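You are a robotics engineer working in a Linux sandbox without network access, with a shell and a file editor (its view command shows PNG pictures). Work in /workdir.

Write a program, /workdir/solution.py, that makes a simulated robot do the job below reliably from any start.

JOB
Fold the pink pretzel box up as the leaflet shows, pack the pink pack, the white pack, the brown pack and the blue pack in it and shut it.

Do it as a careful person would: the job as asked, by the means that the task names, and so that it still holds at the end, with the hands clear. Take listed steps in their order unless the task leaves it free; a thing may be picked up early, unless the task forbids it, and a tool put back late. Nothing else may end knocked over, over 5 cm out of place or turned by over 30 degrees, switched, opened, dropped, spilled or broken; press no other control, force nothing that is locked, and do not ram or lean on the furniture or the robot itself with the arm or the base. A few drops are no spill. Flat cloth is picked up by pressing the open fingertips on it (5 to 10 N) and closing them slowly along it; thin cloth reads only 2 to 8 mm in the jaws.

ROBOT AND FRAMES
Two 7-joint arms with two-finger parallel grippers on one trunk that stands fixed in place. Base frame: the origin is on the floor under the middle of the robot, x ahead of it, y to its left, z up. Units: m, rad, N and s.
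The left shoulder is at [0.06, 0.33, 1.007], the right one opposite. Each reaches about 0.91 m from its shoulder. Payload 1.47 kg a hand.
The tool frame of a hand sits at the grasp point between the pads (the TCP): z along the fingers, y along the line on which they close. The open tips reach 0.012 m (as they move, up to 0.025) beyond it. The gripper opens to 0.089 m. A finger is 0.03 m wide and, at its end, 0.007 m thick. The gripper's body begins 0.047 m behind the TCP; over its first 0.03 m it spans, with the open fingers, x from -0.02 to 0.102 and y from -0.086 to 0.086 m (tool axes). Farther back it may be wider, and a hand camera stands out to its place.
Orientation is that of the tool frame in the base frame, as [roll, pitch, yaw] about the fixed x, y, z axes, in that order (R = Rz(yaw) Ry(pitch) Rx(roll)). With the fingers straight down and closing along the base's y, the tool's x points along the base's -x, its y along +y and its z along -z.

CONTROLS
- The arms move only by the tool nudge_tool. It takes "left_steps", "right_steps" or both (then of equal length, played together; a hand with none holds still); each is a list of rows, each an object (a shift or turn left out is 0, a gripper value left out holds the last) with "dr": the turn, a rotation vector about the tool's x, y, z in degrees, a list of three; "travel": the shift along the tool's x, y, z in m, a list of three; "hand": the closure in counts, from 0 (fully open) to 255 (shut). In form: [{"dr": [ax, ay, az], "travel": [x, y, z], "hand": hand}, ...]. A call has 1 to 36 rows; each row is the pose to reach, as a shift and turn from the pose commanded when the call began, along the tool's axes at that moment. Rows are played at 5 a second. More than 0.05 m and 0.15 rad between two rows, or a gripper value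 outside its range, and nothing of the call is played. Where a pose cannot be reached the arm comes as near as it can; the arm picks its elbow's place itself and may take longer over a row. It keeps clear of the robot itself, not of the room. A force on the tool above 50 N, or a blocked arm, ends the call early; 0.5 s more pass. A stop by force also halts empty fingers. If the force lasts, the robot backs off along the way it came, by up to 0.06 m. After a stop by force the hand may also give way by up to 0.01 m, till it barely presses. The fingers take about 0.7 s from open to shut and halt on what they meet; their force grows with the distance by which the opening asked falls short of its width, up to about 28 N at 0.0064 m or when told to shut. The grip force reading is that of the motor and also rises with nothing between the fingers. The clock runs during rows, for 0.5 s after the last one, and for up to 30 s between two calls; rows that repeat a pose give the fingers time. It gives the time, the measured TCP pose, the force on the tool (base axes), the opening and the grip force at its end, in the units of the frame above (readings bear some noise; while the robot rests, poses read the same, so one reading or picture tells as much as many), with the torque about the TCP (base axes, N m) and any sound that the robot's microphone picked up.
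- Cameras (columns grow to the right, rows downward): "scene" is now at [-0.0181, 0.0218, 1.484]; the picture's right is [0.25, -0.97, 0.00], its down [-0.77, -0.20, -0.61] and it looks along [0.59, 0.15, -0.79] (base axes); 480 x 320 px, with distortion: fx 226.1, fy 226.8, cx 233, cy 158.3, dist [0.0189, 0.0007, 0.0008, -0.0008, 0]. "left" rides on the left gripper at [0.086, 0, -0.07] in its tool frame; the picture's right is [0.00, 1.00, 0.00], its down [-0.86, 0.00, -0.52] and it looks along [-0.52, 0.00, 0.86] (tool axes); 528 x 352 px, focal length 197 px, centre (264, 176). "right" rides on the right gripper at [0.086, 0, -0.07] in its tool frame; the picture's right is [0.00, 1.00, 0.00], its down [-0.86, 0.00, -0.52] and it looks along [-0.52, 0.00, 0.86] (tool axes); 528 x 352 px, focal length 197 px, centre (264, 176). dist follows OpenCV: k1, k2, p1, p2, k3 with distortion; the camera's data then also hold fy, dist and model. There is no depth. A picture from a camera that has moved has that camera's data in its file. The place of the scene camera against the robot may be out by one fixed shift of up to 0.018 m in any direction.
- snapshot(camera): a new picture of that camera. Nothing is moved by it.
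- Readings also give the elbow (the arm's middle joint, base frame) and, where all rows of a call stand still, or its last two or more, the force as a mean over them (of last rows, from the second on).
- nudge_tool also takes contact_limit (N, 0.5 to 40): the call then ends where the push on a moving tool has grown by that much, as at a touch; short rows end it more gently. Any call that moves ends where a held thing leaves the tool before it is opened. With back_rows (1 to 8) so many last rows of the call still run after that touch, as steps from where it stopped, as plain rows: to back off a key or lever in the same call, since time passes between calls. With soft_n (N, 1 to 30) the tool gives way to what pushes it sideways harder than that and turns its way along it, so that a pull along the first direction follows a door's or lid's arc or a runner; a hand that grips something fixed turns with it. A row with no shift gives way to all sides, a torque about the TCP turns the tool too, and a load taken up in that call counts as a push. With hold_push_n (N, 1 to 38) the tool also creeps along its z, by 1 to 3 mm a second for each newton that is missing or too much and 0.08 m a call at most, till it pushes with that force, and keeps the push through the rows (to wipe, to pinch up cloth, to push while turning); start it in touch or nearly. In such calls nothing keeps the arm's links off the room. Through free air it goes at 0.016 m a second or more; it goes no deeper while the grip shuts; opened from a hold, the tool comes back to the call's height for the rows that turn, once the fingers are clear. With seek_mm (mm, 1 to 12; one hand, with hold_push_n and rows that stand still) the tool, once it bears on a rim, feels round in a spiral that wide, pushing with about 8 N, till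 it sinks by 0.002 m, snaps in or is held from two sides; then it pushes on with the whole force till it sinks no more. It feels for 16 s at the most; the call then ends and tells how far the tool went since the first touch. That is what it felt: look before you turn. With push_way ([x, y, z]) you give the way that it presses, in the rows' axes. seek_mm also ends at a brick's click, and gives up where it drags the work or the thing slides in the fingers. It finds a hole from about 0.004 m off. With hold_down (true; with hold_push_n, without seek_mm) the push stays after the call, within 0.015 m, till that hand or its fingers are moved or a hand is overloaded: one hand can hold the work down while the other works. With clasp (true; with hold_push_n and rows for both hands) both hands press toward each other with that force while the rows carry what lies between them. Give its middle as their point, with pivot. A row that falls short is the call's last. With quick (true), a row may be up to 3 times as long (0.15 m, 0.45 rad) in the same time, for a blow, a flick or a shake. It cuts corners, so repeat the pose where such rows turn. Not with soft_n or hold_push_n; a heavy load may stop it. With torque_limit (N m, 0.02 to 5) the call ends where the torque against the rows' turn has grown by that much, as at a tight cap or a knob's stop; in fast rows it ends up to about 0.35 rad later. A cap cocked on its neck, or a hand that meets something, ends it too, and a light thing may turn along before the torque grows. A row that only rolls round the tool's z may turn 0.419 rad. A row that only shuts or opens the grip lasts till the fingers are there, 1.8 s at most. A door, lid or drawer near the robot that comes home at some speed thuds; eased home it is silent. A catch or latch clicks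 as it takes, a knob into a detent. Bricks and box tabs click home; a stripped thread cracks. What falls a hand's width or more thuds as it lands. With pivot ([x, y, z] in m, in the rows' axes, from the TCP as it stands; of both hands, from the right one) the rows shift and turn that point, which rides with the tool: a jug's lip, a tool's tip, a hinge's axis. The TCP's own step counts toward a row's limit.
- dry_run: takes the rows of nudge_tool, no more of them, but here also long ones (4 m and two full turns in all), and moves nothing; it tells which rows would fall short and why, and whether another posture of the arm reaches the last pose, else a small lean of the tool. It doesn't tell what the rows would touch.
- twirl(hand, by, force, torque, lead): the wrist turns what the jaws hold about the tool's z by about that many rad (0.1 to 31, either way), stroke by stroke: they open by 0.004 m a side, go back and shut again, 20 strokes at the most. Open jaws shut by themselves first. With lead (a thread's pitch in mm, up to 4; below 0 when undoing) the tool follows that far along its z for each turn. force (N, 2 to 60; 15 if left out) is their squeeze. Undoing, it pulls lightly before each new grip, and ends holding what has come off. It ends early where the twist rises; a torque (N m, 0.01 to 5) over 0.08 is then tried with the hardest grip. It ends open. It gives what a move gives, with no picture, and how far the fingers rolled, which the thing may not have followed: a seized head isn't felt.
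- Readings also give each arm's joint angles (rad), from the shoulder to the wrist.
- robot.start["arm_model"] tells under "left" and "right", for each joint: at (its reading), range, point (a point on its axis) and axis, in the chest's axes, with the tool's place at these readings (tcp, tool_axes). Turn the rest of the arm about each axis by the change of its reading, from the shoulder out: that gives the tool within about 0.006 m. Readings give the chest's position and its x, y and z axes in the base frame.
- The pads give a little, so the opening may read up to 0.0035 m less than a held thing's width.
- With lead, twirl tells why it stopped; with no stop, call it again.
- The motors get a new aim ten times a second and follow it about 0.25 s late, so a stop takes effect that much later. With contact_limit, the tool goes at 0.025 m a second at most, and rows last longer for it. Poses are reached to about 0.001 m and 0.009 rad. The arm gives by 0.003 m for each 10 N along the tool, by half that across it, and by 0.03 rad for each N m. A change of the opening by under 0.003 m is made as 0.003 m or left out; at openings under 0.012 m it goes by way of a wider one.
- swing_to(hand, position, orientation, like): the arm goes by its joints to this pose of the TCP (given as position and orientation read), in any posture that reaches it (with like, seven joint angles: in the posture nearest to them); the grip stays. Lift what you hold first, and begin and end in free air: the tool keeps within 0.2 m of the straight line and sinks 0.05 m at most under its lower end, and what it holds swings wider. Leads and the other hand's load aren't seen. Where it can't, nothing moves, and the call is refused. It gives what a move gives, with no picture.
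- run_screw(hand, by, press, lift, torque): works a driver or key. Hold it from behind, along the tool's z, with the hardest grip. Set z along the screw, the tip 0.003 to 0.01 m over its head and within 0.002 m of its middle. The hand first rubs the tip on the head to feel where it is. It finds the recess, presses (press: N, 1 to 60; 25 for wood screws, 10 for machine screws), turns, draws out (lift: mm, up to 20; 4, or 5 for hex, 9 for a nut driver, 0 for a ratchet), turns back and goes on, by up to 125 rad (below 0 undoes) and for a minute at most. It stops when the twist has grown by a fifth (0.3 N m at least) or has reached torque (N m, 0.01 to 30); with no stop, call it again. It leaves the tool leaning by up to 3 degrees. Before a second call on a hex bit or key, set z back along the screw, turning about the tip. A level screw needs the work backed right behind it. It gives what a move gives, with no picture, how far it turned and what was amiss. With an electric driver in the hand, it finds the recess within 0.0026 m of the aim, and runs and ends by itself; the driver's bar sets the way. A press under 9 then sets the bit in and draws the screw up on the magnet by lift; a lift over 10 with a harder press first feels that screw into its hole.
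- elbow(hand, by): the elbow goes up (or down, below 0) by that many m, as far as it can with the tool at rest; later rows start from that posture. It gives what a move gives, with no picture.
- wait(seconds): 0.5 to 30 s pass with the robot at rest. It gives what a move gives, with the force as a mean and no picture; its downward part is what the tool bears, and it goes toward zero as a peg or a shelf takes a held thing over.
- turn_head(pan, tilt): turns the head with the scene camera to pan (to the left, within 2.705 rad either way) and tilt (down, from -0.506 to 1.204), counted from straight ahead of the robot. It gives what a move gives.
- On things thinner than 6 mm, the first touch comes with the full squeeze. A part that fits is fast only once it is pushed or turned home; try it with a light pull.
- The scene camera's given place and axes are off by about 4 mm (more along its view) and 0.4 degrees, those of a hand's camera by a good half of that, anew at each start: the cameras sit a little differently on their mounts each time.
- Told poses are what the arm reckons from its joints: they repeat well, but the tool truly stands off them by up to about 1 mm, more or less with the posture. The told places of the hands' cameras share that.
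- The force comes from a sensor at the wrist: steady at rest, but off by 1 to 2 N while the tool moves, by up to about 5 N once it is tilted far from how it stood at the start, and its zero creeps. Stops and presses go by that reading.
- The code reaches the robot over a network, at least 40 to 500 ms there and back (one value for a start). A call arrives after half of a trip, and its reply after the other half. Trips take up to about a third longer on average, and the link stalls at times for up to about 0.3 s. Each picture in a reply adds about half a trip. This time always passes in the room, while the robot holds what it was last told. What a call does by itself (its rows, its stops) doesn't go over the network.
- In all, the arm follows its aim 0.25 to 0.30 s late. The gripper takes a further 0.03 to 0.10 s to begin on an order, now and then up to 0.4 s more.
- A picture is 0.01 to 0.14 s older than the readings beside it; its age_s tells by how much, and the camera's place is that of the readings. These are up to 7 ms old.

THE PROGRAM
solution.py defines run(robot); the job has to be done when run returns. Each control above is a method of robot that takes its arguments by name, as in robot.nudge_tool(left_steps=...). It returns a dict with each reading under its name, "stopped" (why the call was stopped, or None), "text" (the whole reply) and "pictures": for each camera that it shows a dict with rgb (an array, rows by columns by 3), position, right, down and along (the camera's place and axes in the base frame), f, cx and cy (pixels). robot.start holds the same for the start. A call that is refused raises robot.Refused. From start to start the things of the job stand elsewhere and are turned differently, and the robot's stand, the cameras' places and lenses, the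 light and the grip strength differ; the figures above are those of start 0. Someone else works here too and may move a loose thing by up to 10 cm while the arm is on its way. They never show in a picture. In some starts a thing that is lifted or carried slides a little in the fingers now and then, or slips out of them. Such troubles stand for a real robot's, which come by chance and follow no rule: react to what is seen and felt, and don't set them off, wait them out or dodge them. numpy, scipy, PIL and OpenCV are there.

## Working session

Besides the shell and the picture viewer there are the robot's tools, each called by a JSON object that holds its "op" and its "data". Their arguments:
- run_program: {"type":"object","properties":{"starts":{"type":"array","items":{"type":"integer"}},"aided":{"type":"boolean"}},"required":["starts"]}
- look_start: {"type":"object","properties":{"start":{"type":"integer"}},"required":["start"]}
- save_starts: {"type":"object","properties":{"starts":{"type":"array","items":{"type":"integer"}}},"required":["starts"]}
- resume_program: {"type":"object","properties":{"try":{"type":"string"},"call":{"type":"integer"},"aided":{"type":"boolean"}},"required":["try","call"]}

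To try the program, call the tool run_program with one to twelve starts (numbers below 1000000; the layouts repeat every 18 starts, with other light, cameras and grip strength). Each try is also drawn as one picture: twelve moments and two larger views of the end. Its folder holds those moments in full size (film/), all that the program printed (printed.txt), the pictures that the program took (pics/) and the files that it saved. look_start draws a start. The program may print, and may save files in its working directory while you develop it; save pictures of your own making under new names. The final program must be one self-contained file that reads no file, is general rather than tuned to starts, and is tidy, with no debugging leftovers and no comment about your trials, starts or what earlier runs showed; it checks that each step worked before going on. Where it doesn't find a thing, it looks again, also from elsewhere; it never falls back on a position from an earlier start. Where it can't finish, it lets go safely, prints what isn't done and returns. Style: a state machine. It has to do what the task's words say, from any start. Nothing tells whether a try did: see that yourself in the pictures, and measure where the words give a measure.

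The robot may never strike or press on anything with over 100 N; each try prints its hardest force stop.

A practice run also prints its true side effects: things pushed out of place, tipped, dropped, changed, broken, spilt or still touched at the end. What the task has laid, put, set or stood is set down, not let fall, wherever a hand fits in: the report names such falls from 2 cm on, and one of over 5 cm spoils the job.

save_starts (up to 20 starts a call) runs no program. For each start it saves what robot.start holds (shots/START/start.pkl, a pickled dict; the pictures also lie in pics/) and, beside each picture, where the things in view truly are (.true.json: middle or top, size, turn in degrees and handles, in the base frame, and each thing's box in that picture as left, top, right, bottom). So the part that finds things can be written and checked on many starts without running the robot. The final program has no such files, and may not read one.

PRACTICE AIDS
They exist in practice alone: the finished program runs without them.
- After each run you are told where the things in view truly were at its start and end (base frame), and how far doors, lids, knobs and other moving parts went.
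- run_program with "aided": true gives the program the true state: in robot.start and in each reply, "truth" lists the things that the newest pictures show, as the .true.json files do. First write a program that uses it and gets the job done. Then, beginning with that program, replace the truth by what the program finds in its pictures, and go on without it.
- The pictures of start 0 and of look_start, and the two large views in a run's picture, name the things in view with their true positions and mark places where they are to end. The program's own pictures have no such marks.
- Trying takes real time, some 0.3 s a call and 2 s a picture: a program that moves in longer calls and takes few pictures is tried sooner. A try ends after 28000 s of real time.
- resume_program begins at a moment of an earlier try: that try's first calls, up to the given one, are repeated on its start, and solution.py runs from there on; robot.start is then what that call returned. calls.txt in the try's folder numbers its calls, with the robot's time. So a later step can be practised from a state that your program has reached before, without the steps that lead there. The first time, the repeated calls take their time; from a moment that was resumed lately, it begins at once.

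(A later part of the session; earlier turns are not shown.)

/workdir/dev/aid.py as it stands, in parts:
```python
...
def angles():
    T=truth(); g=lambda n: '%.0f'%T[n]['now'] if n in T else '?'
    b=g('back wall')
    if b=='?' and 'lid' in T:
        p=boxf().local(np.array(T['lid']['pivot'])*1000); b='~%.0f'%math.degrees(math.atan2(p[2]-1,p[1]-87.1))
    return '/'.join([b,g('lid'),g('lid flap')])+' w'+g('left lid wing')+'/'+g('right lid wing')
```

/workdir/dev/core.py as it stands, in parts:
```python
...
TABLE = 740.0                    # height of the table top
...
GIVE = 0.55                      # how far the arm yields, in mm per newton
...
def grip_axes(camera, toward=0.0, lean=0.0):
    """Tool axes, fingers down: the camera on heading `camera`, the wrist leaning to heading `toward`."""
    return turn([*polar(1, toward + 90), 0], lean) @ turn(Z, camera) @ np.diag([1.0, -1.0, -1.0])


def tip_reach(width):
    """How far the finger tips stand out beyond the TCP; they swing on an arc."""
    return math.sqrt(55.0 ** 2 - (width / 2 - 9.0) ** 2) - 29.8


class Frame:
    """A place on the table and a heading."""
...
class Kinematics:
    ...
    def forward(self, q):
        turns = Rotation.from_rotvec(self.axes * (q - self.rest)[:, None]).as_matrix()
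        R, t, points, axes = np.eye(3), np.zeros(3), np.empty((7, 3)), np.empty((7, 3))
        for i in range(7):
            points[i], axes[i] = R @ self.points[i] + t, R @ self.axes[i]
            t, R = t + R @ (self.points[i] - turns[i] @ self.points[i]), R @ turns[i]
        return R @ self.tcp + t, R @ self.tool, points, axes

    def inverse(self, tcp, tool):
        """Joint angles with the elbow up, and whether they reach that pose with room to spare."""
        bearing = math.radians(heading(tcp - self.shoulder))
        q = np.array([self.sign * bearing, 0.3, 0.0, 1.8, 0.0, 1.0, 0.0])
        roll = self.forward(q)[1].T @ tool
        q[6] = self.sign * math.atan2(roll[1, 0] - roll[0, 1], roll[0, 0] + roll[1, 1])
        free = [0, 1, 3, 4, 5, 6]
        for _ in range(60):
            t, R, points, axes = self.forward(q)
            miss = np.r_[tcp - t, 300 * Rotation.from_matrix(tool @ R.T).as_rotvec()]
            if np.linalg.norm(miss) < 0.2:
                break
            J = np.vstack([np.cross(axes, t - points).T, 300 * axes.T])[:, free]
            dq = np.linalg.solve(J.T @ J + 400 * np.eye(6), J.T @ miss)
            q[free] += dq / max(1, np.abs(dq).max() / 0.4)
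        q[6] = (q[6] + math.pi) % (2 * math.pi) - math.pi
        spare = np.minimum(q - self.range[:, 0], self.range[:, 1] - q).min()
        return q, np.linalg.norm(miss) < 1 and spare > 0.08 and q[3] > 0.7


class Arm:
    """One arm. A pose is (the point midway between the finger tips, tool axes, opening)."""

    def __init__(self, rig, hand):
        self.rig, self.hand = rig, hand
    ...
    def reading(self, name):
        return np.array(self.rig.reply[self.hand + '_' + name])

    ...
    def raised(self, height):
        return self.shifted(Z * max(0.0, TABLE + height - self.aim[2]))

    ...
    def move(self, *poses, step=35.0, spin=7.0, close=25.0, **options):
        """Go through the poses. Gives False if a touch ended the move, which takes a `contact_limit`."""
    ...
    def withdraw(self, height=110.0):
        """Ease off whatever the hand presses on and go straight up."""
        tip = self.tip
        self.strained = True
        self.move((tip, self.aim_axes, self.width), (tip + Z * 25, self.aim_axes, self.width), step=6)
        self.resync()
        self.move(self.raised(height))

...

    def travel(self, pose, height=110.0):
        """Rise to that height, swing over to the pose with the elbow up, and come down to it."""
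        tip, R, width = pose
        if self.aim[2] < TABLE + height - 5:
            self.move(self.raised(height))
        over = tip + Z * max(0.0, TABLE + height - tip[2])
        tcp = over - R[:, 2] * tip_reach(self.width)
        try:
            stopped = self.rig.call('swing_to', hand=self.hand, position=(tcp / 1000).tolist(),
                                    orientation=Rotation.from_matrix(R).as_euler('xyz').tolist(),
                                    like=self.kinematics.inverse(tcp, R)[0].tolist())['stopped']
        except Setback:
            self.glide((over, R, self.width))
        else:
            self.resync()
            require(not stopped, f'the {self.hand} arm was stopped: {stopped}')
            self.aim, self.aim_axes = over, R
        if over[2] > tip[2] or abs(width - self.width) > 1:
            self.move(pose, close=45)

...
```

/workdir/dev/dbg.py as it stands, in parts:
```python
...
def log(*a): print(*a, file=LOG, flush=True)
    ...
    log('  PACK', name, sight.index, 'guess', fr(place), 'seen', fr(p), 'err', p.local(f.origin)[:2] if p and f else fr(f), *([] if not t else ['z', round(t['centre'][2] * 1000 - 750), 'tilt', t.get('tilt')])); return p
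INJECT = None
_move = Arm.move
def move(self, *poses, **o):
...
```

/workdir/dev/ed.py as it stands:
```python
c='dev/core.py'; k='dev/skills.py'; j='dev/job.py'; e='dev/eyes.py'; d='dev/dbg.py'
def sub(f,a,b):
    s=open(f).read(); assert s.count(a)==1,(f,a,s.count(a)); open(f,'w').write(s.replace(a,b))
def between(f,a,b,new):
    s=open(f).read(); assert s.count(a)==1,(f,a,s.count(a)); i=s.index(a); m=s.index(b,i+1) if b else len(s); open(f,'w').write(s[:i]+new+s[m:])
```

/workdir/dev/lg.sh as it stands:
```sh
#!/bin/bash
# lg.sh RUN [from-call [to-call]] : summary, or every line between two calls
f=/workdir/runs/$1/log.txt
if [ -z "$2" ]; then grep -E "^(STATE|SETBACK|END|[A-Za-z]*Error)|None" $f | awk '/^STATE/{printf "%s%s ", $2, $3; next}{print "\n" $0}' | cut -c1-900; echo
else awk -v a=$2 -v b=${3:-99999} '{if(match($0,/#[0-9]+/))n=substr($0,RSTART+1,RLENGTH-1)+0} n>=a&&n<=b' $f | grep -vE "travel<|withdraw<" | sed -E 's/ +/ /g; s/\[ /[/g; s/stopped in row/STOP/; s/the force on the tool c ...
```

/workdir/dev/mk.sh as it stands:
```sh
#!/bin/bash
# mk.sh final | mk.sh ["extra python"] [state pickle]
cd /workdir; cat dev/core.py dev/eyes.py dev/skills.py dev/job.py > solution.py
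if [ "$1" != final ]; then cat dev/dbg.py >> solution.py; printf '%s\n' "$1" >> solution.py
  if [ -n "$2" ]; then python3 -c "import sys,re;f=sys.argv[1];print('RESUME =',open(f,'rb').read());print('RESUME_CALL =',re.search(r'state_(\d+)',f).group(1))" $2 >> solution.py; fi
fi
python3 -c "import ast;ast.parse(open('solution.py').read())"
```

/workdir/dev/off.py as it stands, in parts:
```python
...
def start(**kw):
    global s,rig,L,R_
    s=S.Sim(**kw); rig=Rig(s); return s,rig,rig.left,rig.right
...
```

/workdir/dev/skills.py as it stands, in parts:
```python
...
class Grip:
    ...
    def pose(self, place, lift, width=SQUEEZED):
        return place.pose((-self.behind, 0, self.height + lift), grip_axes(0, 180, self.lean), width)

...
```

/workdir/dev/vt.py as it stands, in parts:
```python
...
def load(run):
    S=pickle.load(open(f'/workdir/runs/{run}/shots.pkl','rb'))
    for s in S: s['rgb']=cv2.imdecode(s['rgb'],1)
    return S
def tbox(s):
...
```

```bash
cd /workdir && dev/lg.sh 091_start20 428 466 | cut -c1-140; dev/lg.sh 091_start19 476 494 | cut -c1-140; python3 - <<'EOF'
exec(open('/workdir/dev/vt.py').read())
for r,a in (('091_start20',70),('091_start19',72)):
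    B=load(r)
    for i in range(a,a+8):
        b=tbox(B[i]); print(r,i,B[i]['call'],b and (round(b.x),round(b.y),round(b.yaw,1)))
EOF
```

```text
 #428 t735 r move<take_pack [-65.5 -543.8 13.5] F[0.3 0.4 0.3] w51.9 
 #429 t737 r move<carry_pack [-65.6 -543.9 38.4] F[0.1 -0.3 -0.1] w51.9 
 #430 t743 r move<glide [-22. -155.3 38.8] F[0.4 -0.3 0.2] w51.9 
 #431 t744 r move<carry_pack [-22.5 -154.7 76.6] F[0.4 -0.1 0.3] w51.9 
 #432 t746 r move<glide [-21.5 38.8 76.3] F[-0.3 -0.1 -0.1] w51.9 
 FIT [71] [483 6 18.8] 0.92 err [1.4 0.5] 0.6 fl=78 fbe=92(90) fw=92 nbe=97(91) nw=90 
 #434 t749 r move<set_pack_down [-22.1 39.2 13.5] F[-0.1 -0.2 0.3] w51.9 
 #435 t751 r move<set_pack_down [-21.7 39. 67.1] F[0.5 -0.2 0.4] w58.0 
 #436 t753 r move<look_at_pack [-21.9 19.6 79.2] F[0.5 0.2 0.3] w64.8 
 PACK brown 72 guess [449 36 108.7] seen [448 35 108.7] err [1. -1.2] z 2 tilt 0
 #438 t756 r move<push_pack [24.1 38.9 34.8] F[0.7 -0. 0.6] w0.0 
 #439 t757 r move<lower [24.2 39.1 8.9] F[0.3 -0.5 0.6] w0.0 
 #440 t759 r move<push_pack [0.8 39.4 8.5] F[0.8 -0.6 0. ] w0.0 
 #441 t760 r move<push_pack [0.6 38.8 64.8] F[0.5 -0.2 0.1] w0.0 
 #442 t762 r move<look_at_pack [-45. 20.9 76.3] F[0. -0.5 0.3] w64.0 
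 PACK brown 73 guess [427 28 108.7] seen [427 26 108.7] err [1.4 -1.1] z 2 tilt 0
STATE fill #443 t762
 #444 t763 r move<travel [-45.8 18.6 110.2] F[0.4 -0.3 0.5] w64.0 
 #445 t767 r pick_up<fill [62.3 -201.1 110.7] F[0.5 -0.2 0.7] w64.0 
 PACK blue 74 guess [626 -168 -10.0] seen [626 -166 -14.0] err [-0.1 -1.6] z 0 tilt 0
 #447 t768 r move<look_at_pack [63.6 -199.1 64.9] F[0.8 -0.6 0.6] w64.0 
 PACK blue 75 guess [626 -166 -14.0] seen [626 -166 -14.0] err [-0.1 -1.6] z 0 tilt 0
 #449 t770 r move<take_pack [62. -197.3 61.9] F[1.3 -0.6 0.6] w64.0 
 #450 t773 r move<take_pack [61.5 -197.4 9.2] F[-0.9 0.4 0.1] w64.0 
 #451 t774 r move<take_pack [61.3 -197.5 12.7] F[-0.8 0.5 -0.4] w51.9 
 #452 t775 r move<carry_pack [60.9 -197.6 38.3] F[-1. 0.2 -0.5] w51.9 
 #453 t777 r move<glide [1.7 -155.4 38.1] F[-0.6 0.1 -0.7] w51.9 
 #454 t778 r move<carry_pack [1.6 -155.2 75.7] F[-1.3 0.3 -0.6] w51.9 
 #455 t780 r move<glide [2.5 47.2 75.7] F[-0.9 0.2 0. ] w51.9 nbe=88 
 FIT [76] [487 -18 10.8] 0.89 err [1.1 0. ] 0.2 fl=78(77) fbe=92(90) fw=92 nbe=97(88) nw=89 
SETBACK fill the box has moved
 #457 t781 r move<carry_pack [2.3 46.5 82.3] F[-0.3 0.2 -0.5] w51.9 
 #458 t784 r move<glide [61.1 -196.6 81.7] F[-0.7 1.2 0. ] w51.9 
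 #459 t787 r move<set_pack_down [61.9 -197.3 11.6] F[-0.2 -0.6 -0.4] w51.9 
 #460 t789 r move<set_pack_down [61.8 -197.4 65.4] F[-0.1 -1.5 0.1] w58.0 
 #461 t790 r move<open_up [61. -196.9 57.5] F[-0.1 -0.6 -0.3] w88.8 
 #462 t792 r move<withdraw [61.3 -197.2 92.3] F[-0.2 -1. -0.3] w88.8 
 #463 t793 r move<withdraw [61.5 -197.5 149.9] F[0. -0.9 -1.1] w88.8 
 #464 t795 l move<withdraw [13.8 289.4 189.7] F[-0.1 0. -0.2] w0.0 
 #465 t796 l move<withdraw [13.8 289.4 189.7] F[-0. 0.2 -0.2] w0.0 
STATE survey #465 t796
 #466 t797 l move<travel [14.2 288.6 240. ] F[0.1 0.2 -0.3] w0.0 
 #476 t948 r move<push_pack [1. 39. 9.4] F[0.1 -0.1 -0.1] w0.0 
 #477 t950 r move<push_pack [0.7 38.4 65.6] F[0.2 -0.1 -0.1] w0.0 
 #478 t951 r move<look_at_pack [-45.4 20.5 77. ] F[-0.6 0.7 0.2] w64.0 
 PACK brown 75 guess [379 6 108.2] seen [380 5 106.2] err [1.4 -1. ] z 2 tilt 0
STATE fill #479 t951
 #480 t953 r move<travel [-45.1 18.2 109.7] F[-0.1 0.3 -0.5] w64.0 
 #481 t956 r pick_up<fill [53.7 -270. 110.4] F[-0.2 -0. -0.2] w64.0 li=3 
 PACK blue 76 guess [589 -252 10.0] seen [590 -254 12.0] err [0.9 -0.7] z 0 tilt 0
 #483 t958 r move<look_at_pack [53.6 -271.9 64.9] F[-0.1 0. 0.1] w64.0 
 PACK blue 77 guess [590 -254 12.0] seen [589 -254 12.0] err [1.9 -0.9] z 0 tilt 0
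 #485 t961 r move<take_pack [51.2 -271.6 62.5] F[0. 0. 0.] w64.0 
 #486 t964 r move<take_pack [51.6 -271.1 10. ] F[-0. 0.2 -0.2] w64.0 
 #487 t965 r move<take_pack [51.1 -270.9 13.7] F[0.1 0.2 -0.3] w52.0 
 #488 t966 r move<carry_pack [51. -270.9 38.2] F[0.2 0. -0.4] w52.0 
 #489 t968 r move<glide [1.6 -155.6 38.2] F[0.1 -0. -0.4] w52.0 
 #490 t970 r move<carry_pack [1.9 -155.2 76.4] F[0.1 -0.1 -0.7] w52.0 
 #491 t972 r move<glide [2. 47. 76.] F[-0.1 0.3 -0.5] w52.0 
 FIT [78] [444 -29 17.7] 0.89 err [0.9 0.2] 0.4 fl=80(78) fbe=89(92) fw=93 nbe=98(92) nw=87 
SETBACK fill the box has moved
 #493 t973 r move<carry_pack [1.6 46.9 82.4] F[0.2 0.2 -0.4] w52.0 
 #494 t976 r move<glide [51.2 -271.5 82. ] F[0.3 0.6 -0.3] w52.0 
091_start20 70 425 (481, 5, 18.1)
091_start20 71 433 (481, 5, 18.2)
091_start20 72 437 (481, 5, 18.2)
091_start20 73 443 (481, 5, 18.2)
091_start20 74 446 (499, -29, 15.6)
091_start20 75 448 (499, -29, 15.6)
091_start20 76 456 (486, -19, 10.6)
091_start20 77 471 (486, -19, 11.0)
091_start19 72 461 (434, -17, 17.8)
091_start19 73 469 (434, -17, 18.0)
091_start19 74 473 (434, -17, 18.0)
091_start19 75 479 (434, -17, 18.0)
091_start19 76 482 (443, -30, 17.0)
091_start19 77 484 (443, -30, 17.0)
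091_start19 78 492 (443, -30, 17.2)
091_start19 79 507 (443, -30, 17.1)
```

```bash
cd /workdir && cat > /tmp/t4.py <<'EOF'
exec(open('/workdir/dev/vt.py').read()); exec(open('/workdir/dev/skills.py').read())
st=pickle.load(open('shots/2/start.pkl','rb')); K=Kinematics(st,'right')
box=Frame(481,5,18.2)
def q(pose):
    tip,R,w=pose; return K.inverse(tip-R[:,2]*tip_reach(w),R)
for name,(A,B) in {'20':(Frame(427,28,108.7),Frame(626,-168,-10)),'19':(Frame(379,6,108.2),Frame(589,-252,10))}.items():
  for la,be in ((22,20),(10,35),(0,35)):
    a=q(A.pose((-be,0,110),grip_axes(0,180,la),64)); b=q(B.pose((-20,0,110),grip_axes(0,180,22),64))
    P=[K.forward(a[0]+k*(b[0]-a[0]))[:2] for k in np.linspace(0,1,9)]
    print(name,la,a[1],b[1],a[0],b[0]); print('   z',np.array([(t+R[:,2]*tip_reach(64))[2]-740 for t,R in P]).round())
EOF
python3 /tmp/t4.py; grep -E "^#(44[3-6]) " runs/091_start20/texts.txt | cut -c1-300; ls runs/091_start20 | head -20
```

```text
20 22 True True [ 0.6   0.18  0.    2.17  0.55  0.76 -1.69] [ 0.33  0.26  0.    2.14 -0.43  0.45  0.87]
   z [110. 104. 101. 100. 100. 101. 104. 107. 110.]
20 10 True True [ 0.65  0.18  0.    2.14  0.24  0.78 -1.41] [ 0.33  0.26  0.    2.14 -0.43  0.45  0.87]
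   z [110. 107. 106. 105. 105. 106. 107. 109. 110.]
20 0 True True [ 0.71  0.21  0.    2.07  0.    0.86 -1.19] [ 0.33  0.26  0.    2.14 -0.43  0.45  0.87]
   z [110. 108. 107. 107. 107. 108. 108. 109. 110.]
19 22 True True [ 0.63  0.02  0.    2.37  0.58  0.71 -1.69] [ 0.15  0.08  0.    2.41  0.04  0.27 -0.07]
   z [110. 106. 103. 102. 102. 102. 104. 107. 110.]
19 10 True True [ 0.68  0.02  0.    2.34  0.24  0.74 -1.39] [ 0.15  0.08  0.    2.41  0.04  0.27 -0.07]
   z [110. 108. 106. 106. 105. 106. 107. 108. 110.]
19 0 True True [ 0.74  0.06  0.    2.27  0.    0.81 -1.15] [ 0.15  0.08  0.    2.41  0.04  0.27 -0.07]
   z [110. 108. 106. 105. 105. 105. 106. 108. 110.]
#443 snapshot taken
#444 nudge_tool 
#445 swing_to 
#446 snapshot taken
calls.txt
film
film.png
log.txt
pics
printed.txt
shots.pkl
solution.py
state_0_survey.pkl
state_119_fold_ears.pkl
state_14_clear.pkl
state_162_raise_front.pkl
state_170_lock_front.pkl
state_222_align.pkl
state_234_raise_back.pkl
state_26_clear.pkl
state_278_fold_wings.pkl
state_328_fill.pkl
state_351_survey.pkl
state_363_align.pkl
```

```bash
cd /workdir && dev/mk.sh "MAX_FAILS=3
def fill(self):
    arm=self.right; place,grip=self.plan_grip(self.packs['blue'],22)
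    arm.move(arm.raised(110)); q0=arm.reading('joint angles'); t0=self.rig.reply['time_s']
    arm.travel(over_pack(arm,place,grip,110)); q1=arm.reading('joint angles')
    np.set_printoptions(precision=2)
    log(q0,q1,self.rig.reply['time_s']-t0,self.rig.reply['text'][-400:])
    P=[arm.kinematics.forward(q0+k*(q1-q0))[:2] for k in np.linspace(0,1,11)]
    for t,R in P: log(self.box.local(t+R[:,2]*tip_reach(64)).round(), R[:,2], self.box.local(t+R@(102,0,-60)).round())
    arm.look(); log(fr(true_pose()))
Job.fill=fill" runs/091_start20/state_443_fill.pkl
```

```text
(no output)
```

{"op": "resume_program", "data": {"try": "091_start20", "call": 443, "aided": true}}

```text
start 20: the program ran to its end; ended at 767 s after 3 calls; force stops 0; side effects: none; picture: runs/092_start20/film.png
truly, at the start (base frame, m): pink pretzel box middle [0.475, 0.174, 0.741], turned 18.0 degrees; pink pack middle [0.48, -0.075, 0.75], turned -88.0 degrees; pink pretzel box inside top [0.475, 0.176, 0.742], turned 18.0 degrees; white pack middle [0.436, -0.156, 0.75], turned -103.0 degrees; brown pack middle [0.651, -0.046, 0.75], turned -104.0 degrees; blue pack middle [0.625, -0.168, 0.75], turned -104.0 degrees; pink pretzel box back wall middle [0.44, 0.283, 0.741], turned to -0.0 degrees (shut 90.0, open 0.0); pink pretzel box left side middle [0.37, 0.141, 0.741], turned to -0.0 degrees (shut 90.0, open 0.0); pink pretzel box right side middle [0.58, 0.208, 0.741], turned to -0.0 degrees (shut 90.0, open 0.0); pink pretzel box left back ear middle [0.335, 0.249, 0.741], turned to 0.0 degrees (shut 90.0, open 0.0); pink pretzel box right back ear middle [0.545, 0.316, 0.741], turned to 0.0 degrees (shut 90.0, open 0.0); pink pretzel box front wall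 middle [0.51, 0.066, 0.741], turned to -0.0 degrees (shut 90.0, open 0.0); pink pretzel box lid middle [0.407, 0.388, 0.741], turned to -0.0 degrees (shut 90.0, open 0.0); pink pretzel box wall top middle [0.519, 0.038, 0.741], turned to -0.0 degrees (shut 90.0, open 0.0); pink pretzel box left front ear middle [0.405, 0.032, 0.741], turned to -0.0 degrees (shut 90.0, open 0.0); pink pretzel box right front ear middle [0.615, 0.099, 0.741], turned to -0.0 degrees (shut 90.0, open 0.0)
truly, at the end (base frame, m): pink pretzel box middle [0.498, -0.026, 0.741], turned 16.0 degrees; pink pack middle [0.546, -0.032, 0.752], turned 17.0 degrees; pink pretzel box inside top [0.498, -0.025, 0.742], turned 16.0 degrees; white pack middle [0.476, -0.065, 0.752], turned -73.0 degrees; brown pack middle [0.441, 0.007, 0.752], turned 17.0 degrees; blue pack middle [0.625, -0.168, 0.75], turned -104.0 degrees; pink pretzel box wall top middle [0.522, -0.108, 0.795], turned to 84.4 degrees (shut 90.0, open 0.0); pink pretzel box right front ear middle [0.574, -0.092, 0.768], turned to 89.6 degrees (shut 90.0, open 0.0); pink pretzel box front wall middle [0.522, -0.11, 0.768], turned to 89.5 degrees (shut 90.0, open 0.0); pink pretzel box inner wall middle [0.521, -0.105, 0.769], turned to 94.8 degrees (shut 90.0, open 0.0); pink pretzel box lid flap middle [0.411, 0.275, 0.766], turned to 76.7 degrees (shut 90.0, open 0.0); pink pretzel box left front ear middle [0.469, -0.123, 0.768], turned to 89.6 degrees (shut 90.0, open 0.0); pink pretzel box right side middle [0.578, -0.003, 0.768], turned to 90.2 degrees (shut 90.0, open 0.0); pink pretzel box left lid wing middle [0.357, 0.171, 0.764], turned to 89.4 degrees (shut 90.0, open 0.0); pink pretzel box right lid wing middle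 [0.511, 0.215, 0.764], turned to 90.7 degrees (shut 90.0, open 0.0); pink pretzel box lid middle [0.435, 0.19, 0.742], turned to 0.9 degrees (shut 90.0, open 0.0)
truly, parts that move: pink pretzel box back wall turns from 90 (shut) to 0 (open) degrees: -0 at the start, -2.2 to 90.5 on the way, 0 at the end; pink pretzel box left side turns from 90 (shut) to 0 (open) degrees: -0 at the start, -0 to 144.8 on the way, 89.3 at the end; pink pretzel box right side turns from 90 (shut) to 0 (open) degrees: -0 at the start, -0 to 143.4 on the way, 90.2 at the end; pink pretzel box left back ear turns from 90 (shut) to 0 (open) degrees: 0 at the start, -12 to 172 on the way, 90.8 at the end; pink pretzel box right back ear turns from 90 (shut) to 0 (open) degrees: 0 at the start, -9.1 to 172 on the way, 90.3 at the end; pink pretzel box front wall turns from 90 (shut) to 0 (open) degrees: -0 at the start, -0 to 96.4 on the way, 89.5 at the end; pink pretzel box lid turns from 90 (shut) to 0 (open) degrees: -0 at the start, -0 to 24.5 on the way, 0.9 at the end; pink pretzel box wall top turns from 90 (shut) to 0 (open) degrees: -0 at the start, -0.1 to 88.3 on the way, 84.4 at the end
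Not done: not every pack is in the box, the lid is not shut.
```

```bash
cd /workdir && cut -c1-260 runs/092_start20/log.txt | sed -E 's/ +/ /g'; python3 - <<'EOF'
import pickle,numpy as np
np.set_printoptions(precision=2,suppress=True)
st=pickle.load(open('shots/2/start.pkl','rb')); print(np.array(st['arm_model']['right']['range']).T)
EOF
```

```text
 #444 t763 r move<fill [-44.7 19.3 110.2] F[ 0.3 -0.2 0.7] w64.0 ns=89 nbe=91 wt=84 nfe=90 iw=95 fw=90 fbe=90 fs=90 fl=77 
 #445 t766 r fill<entry [ 62.7 -200.6 110.2] F[0.2 0.3 0.3] w64.0 ffe=90 nw=89 fw=91 
[-0.62 0.56 1.28 2.19 -0.26 0.69 -1.12] [ 0.32 0.26 0.01 2.14 -0.44 0.44 0.87] 3.2000000000000455 rientation: [-3.14, -0.386, -0.176]
right_wrist_force: [0.2, 0.2, 0.3]
right_wrist_torque: [-0.01, 0.04, -0.02]
right_width: 0.064
right_grasp_force: 0.0
right_joint angles: [0.316, 0.255, 0.012, 2.138, -0.44, 0.443, 0.873]
right_elbow: [0.1779, -0.291, 1.277]
chest position: [-0.0002, 0.0, 1.007]
chest axes: [[1.0, -0.0001, 0.0], [0.0001, 1.0, 0.0], [0.0, 0.0, 1.0]]
head pan, tilt: [0.152, 0.976]
[-45. 19. 110.] [-0.12 0.36 -0.93] [-45. 84. 223.]
[-38. 1. 87.] [-0.1 0.3 -0.95] [-17. 71. 194.]
[-30. -19. 68.] [-0.06 0.25 -0.97] [ 9. 50. 170.]
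[-22. -41. 54.] [-0.02 0.19 -0.98] [ 35. 24. 151.]
[-12. -65. 46.] [ 0.02 0.14 -0.99] [ 58. -8. 140.]
[ -1. -89. 44.] [ 0.07 0.1 -0.99] [ 79. -43. 136.]
[ 12. -113. 48.] [ 0.13 0.06 -0.99] [ 96. -81. 141.]
[ 24. -136. 57.] [ 0.19 0.02 -0.98] [ 109. -120. 153.]
[ 38. -159. 70.] [ 0.25 -0.01 -0.97] [ 118. -159. 172.]
[ 50. -180. 89.] [ 0.31 -0.04 -0.95] [ 121. -197. 196.]
[ 63. -201. 110.] [ 0.37 -0.06 -0.93] [ 119. -232. 223.]
[498 -26 16.1]
END 766.2 ['fill', 'shut']
[[-3.05 -2.02 -3.05 -0.05 -3.05 -1.66 -3.05]
 [ 3.05  2.06  3.05  3.16  3.05  3.11  3.05]]
```

```bash
cd /workdir && cat > /tmp/e5.py <<'EOF'
exec(open('dev/ed.py').read())
sub(c,'''        return q, np.linalg.norm(miss) < 1 and spare > 0.08 and q[3] > 0.7
''','''        return q, np.linalg.norm(miss) < 1 and spare > 0.08 and q[3] > 0.7

    def sag(self, start, end):
        """How far the tool sinks under the straight line on a swing between these joint angles."""
        heights = [self.forward(q)[0][2] for q in np.linspace(start, end, 9)]
        return max(np.linspace(heights[0], heights[-1], 9) - heights)
''')
between(c,"    def travel(self, pose, height=110.0):","        try:\n            stopped",'''    def travel(self, pose, height=110.0):
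        """Rise to that height, or higher where the swing sags, swing over to the pose and come down to it."""
        tip, R, width = pose
        above = lambda: tip + Z * max(0.0, TABLE + height - tip[2])
        behind = R[:, 2] * tip_reach(self.width)
        posture = self.kinematics.inverse(above() - behind, R)[0]
        height += np.clip(self.kinematics.sag(self.reading('joint angles'), posture) - 12, 0, 45)
        if self.aim[2] < TABLE + height - 5:
            self.move(self.raised(height))
        over = above()
''')
sub(c,'''position=(tcp / 1000).tolist(),''','''position=((over - behind) / 1000).tolist(),''')
sub(c,'''like=self.kinematics.inverse(tcp, R)[0].tolist())''','''like=posture.tolist())''')
sub(d,"INJECT = None\n","""_sag = Kinematics.sag
def sag(self, a, b):
    s = _sag(self, a, b)
    if s > 20: log('  SAG', round(s), sys._getframe(2).f_code.co_name, sys._getframe(3).f_code.co_name)
    return s
Kinematics.sag = sag
INJECT = None
""")
EOF
python3 /tmp/e5.py; grep -n -A22 "def travel" dev/core.py;  dev/mk.sh "MAX_FAILS=8"
```

```text
264:    def travel(self, pose, height=110.0):
265-        """Rise to that height, or higher where the swing sags, swing over to the pose and come down to it."""
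266-        tip, R, width = pose
267-        above = lambda: tip + Z * max(0.0, TABLE + height - tip[2])
268-        behind = R[:, 2] * tip_reach(self.width)
269-        posture = self.kinematics.inverse(above() - behind, R)[0]
270-        height += np.clip(self.kinematics.sag(self.reading('joint angles'), posture) - 12, 0, 45)
271-        if self.aim[2] < TABLE + height - 5:
272-            self.move(self.raised(height))
273-        over = above()
274-        try:
275-            stopped = self.rig.call('swing_to', hand=self.hand, position=((over - behind) / 1000).tolist(),
276-                                    orientation=Rotation.from_matrix(R).as_euler('xyz').tolist(),
277-                                    like=posture.tolist())['stopped']
278-        except Setback:
279-            self.glide((over, R, self.width))
280-        else:
281-            self.resync()
282-            require(not stopped, f'the {self.hand} arm was stopped: {stopped}')
283-            self.aim, self.aim_axes = over, R
284-        if over[2] > tip[2] or abs(width - self.width) > 1:
285-            self.move(pose, close=45)
286-
```

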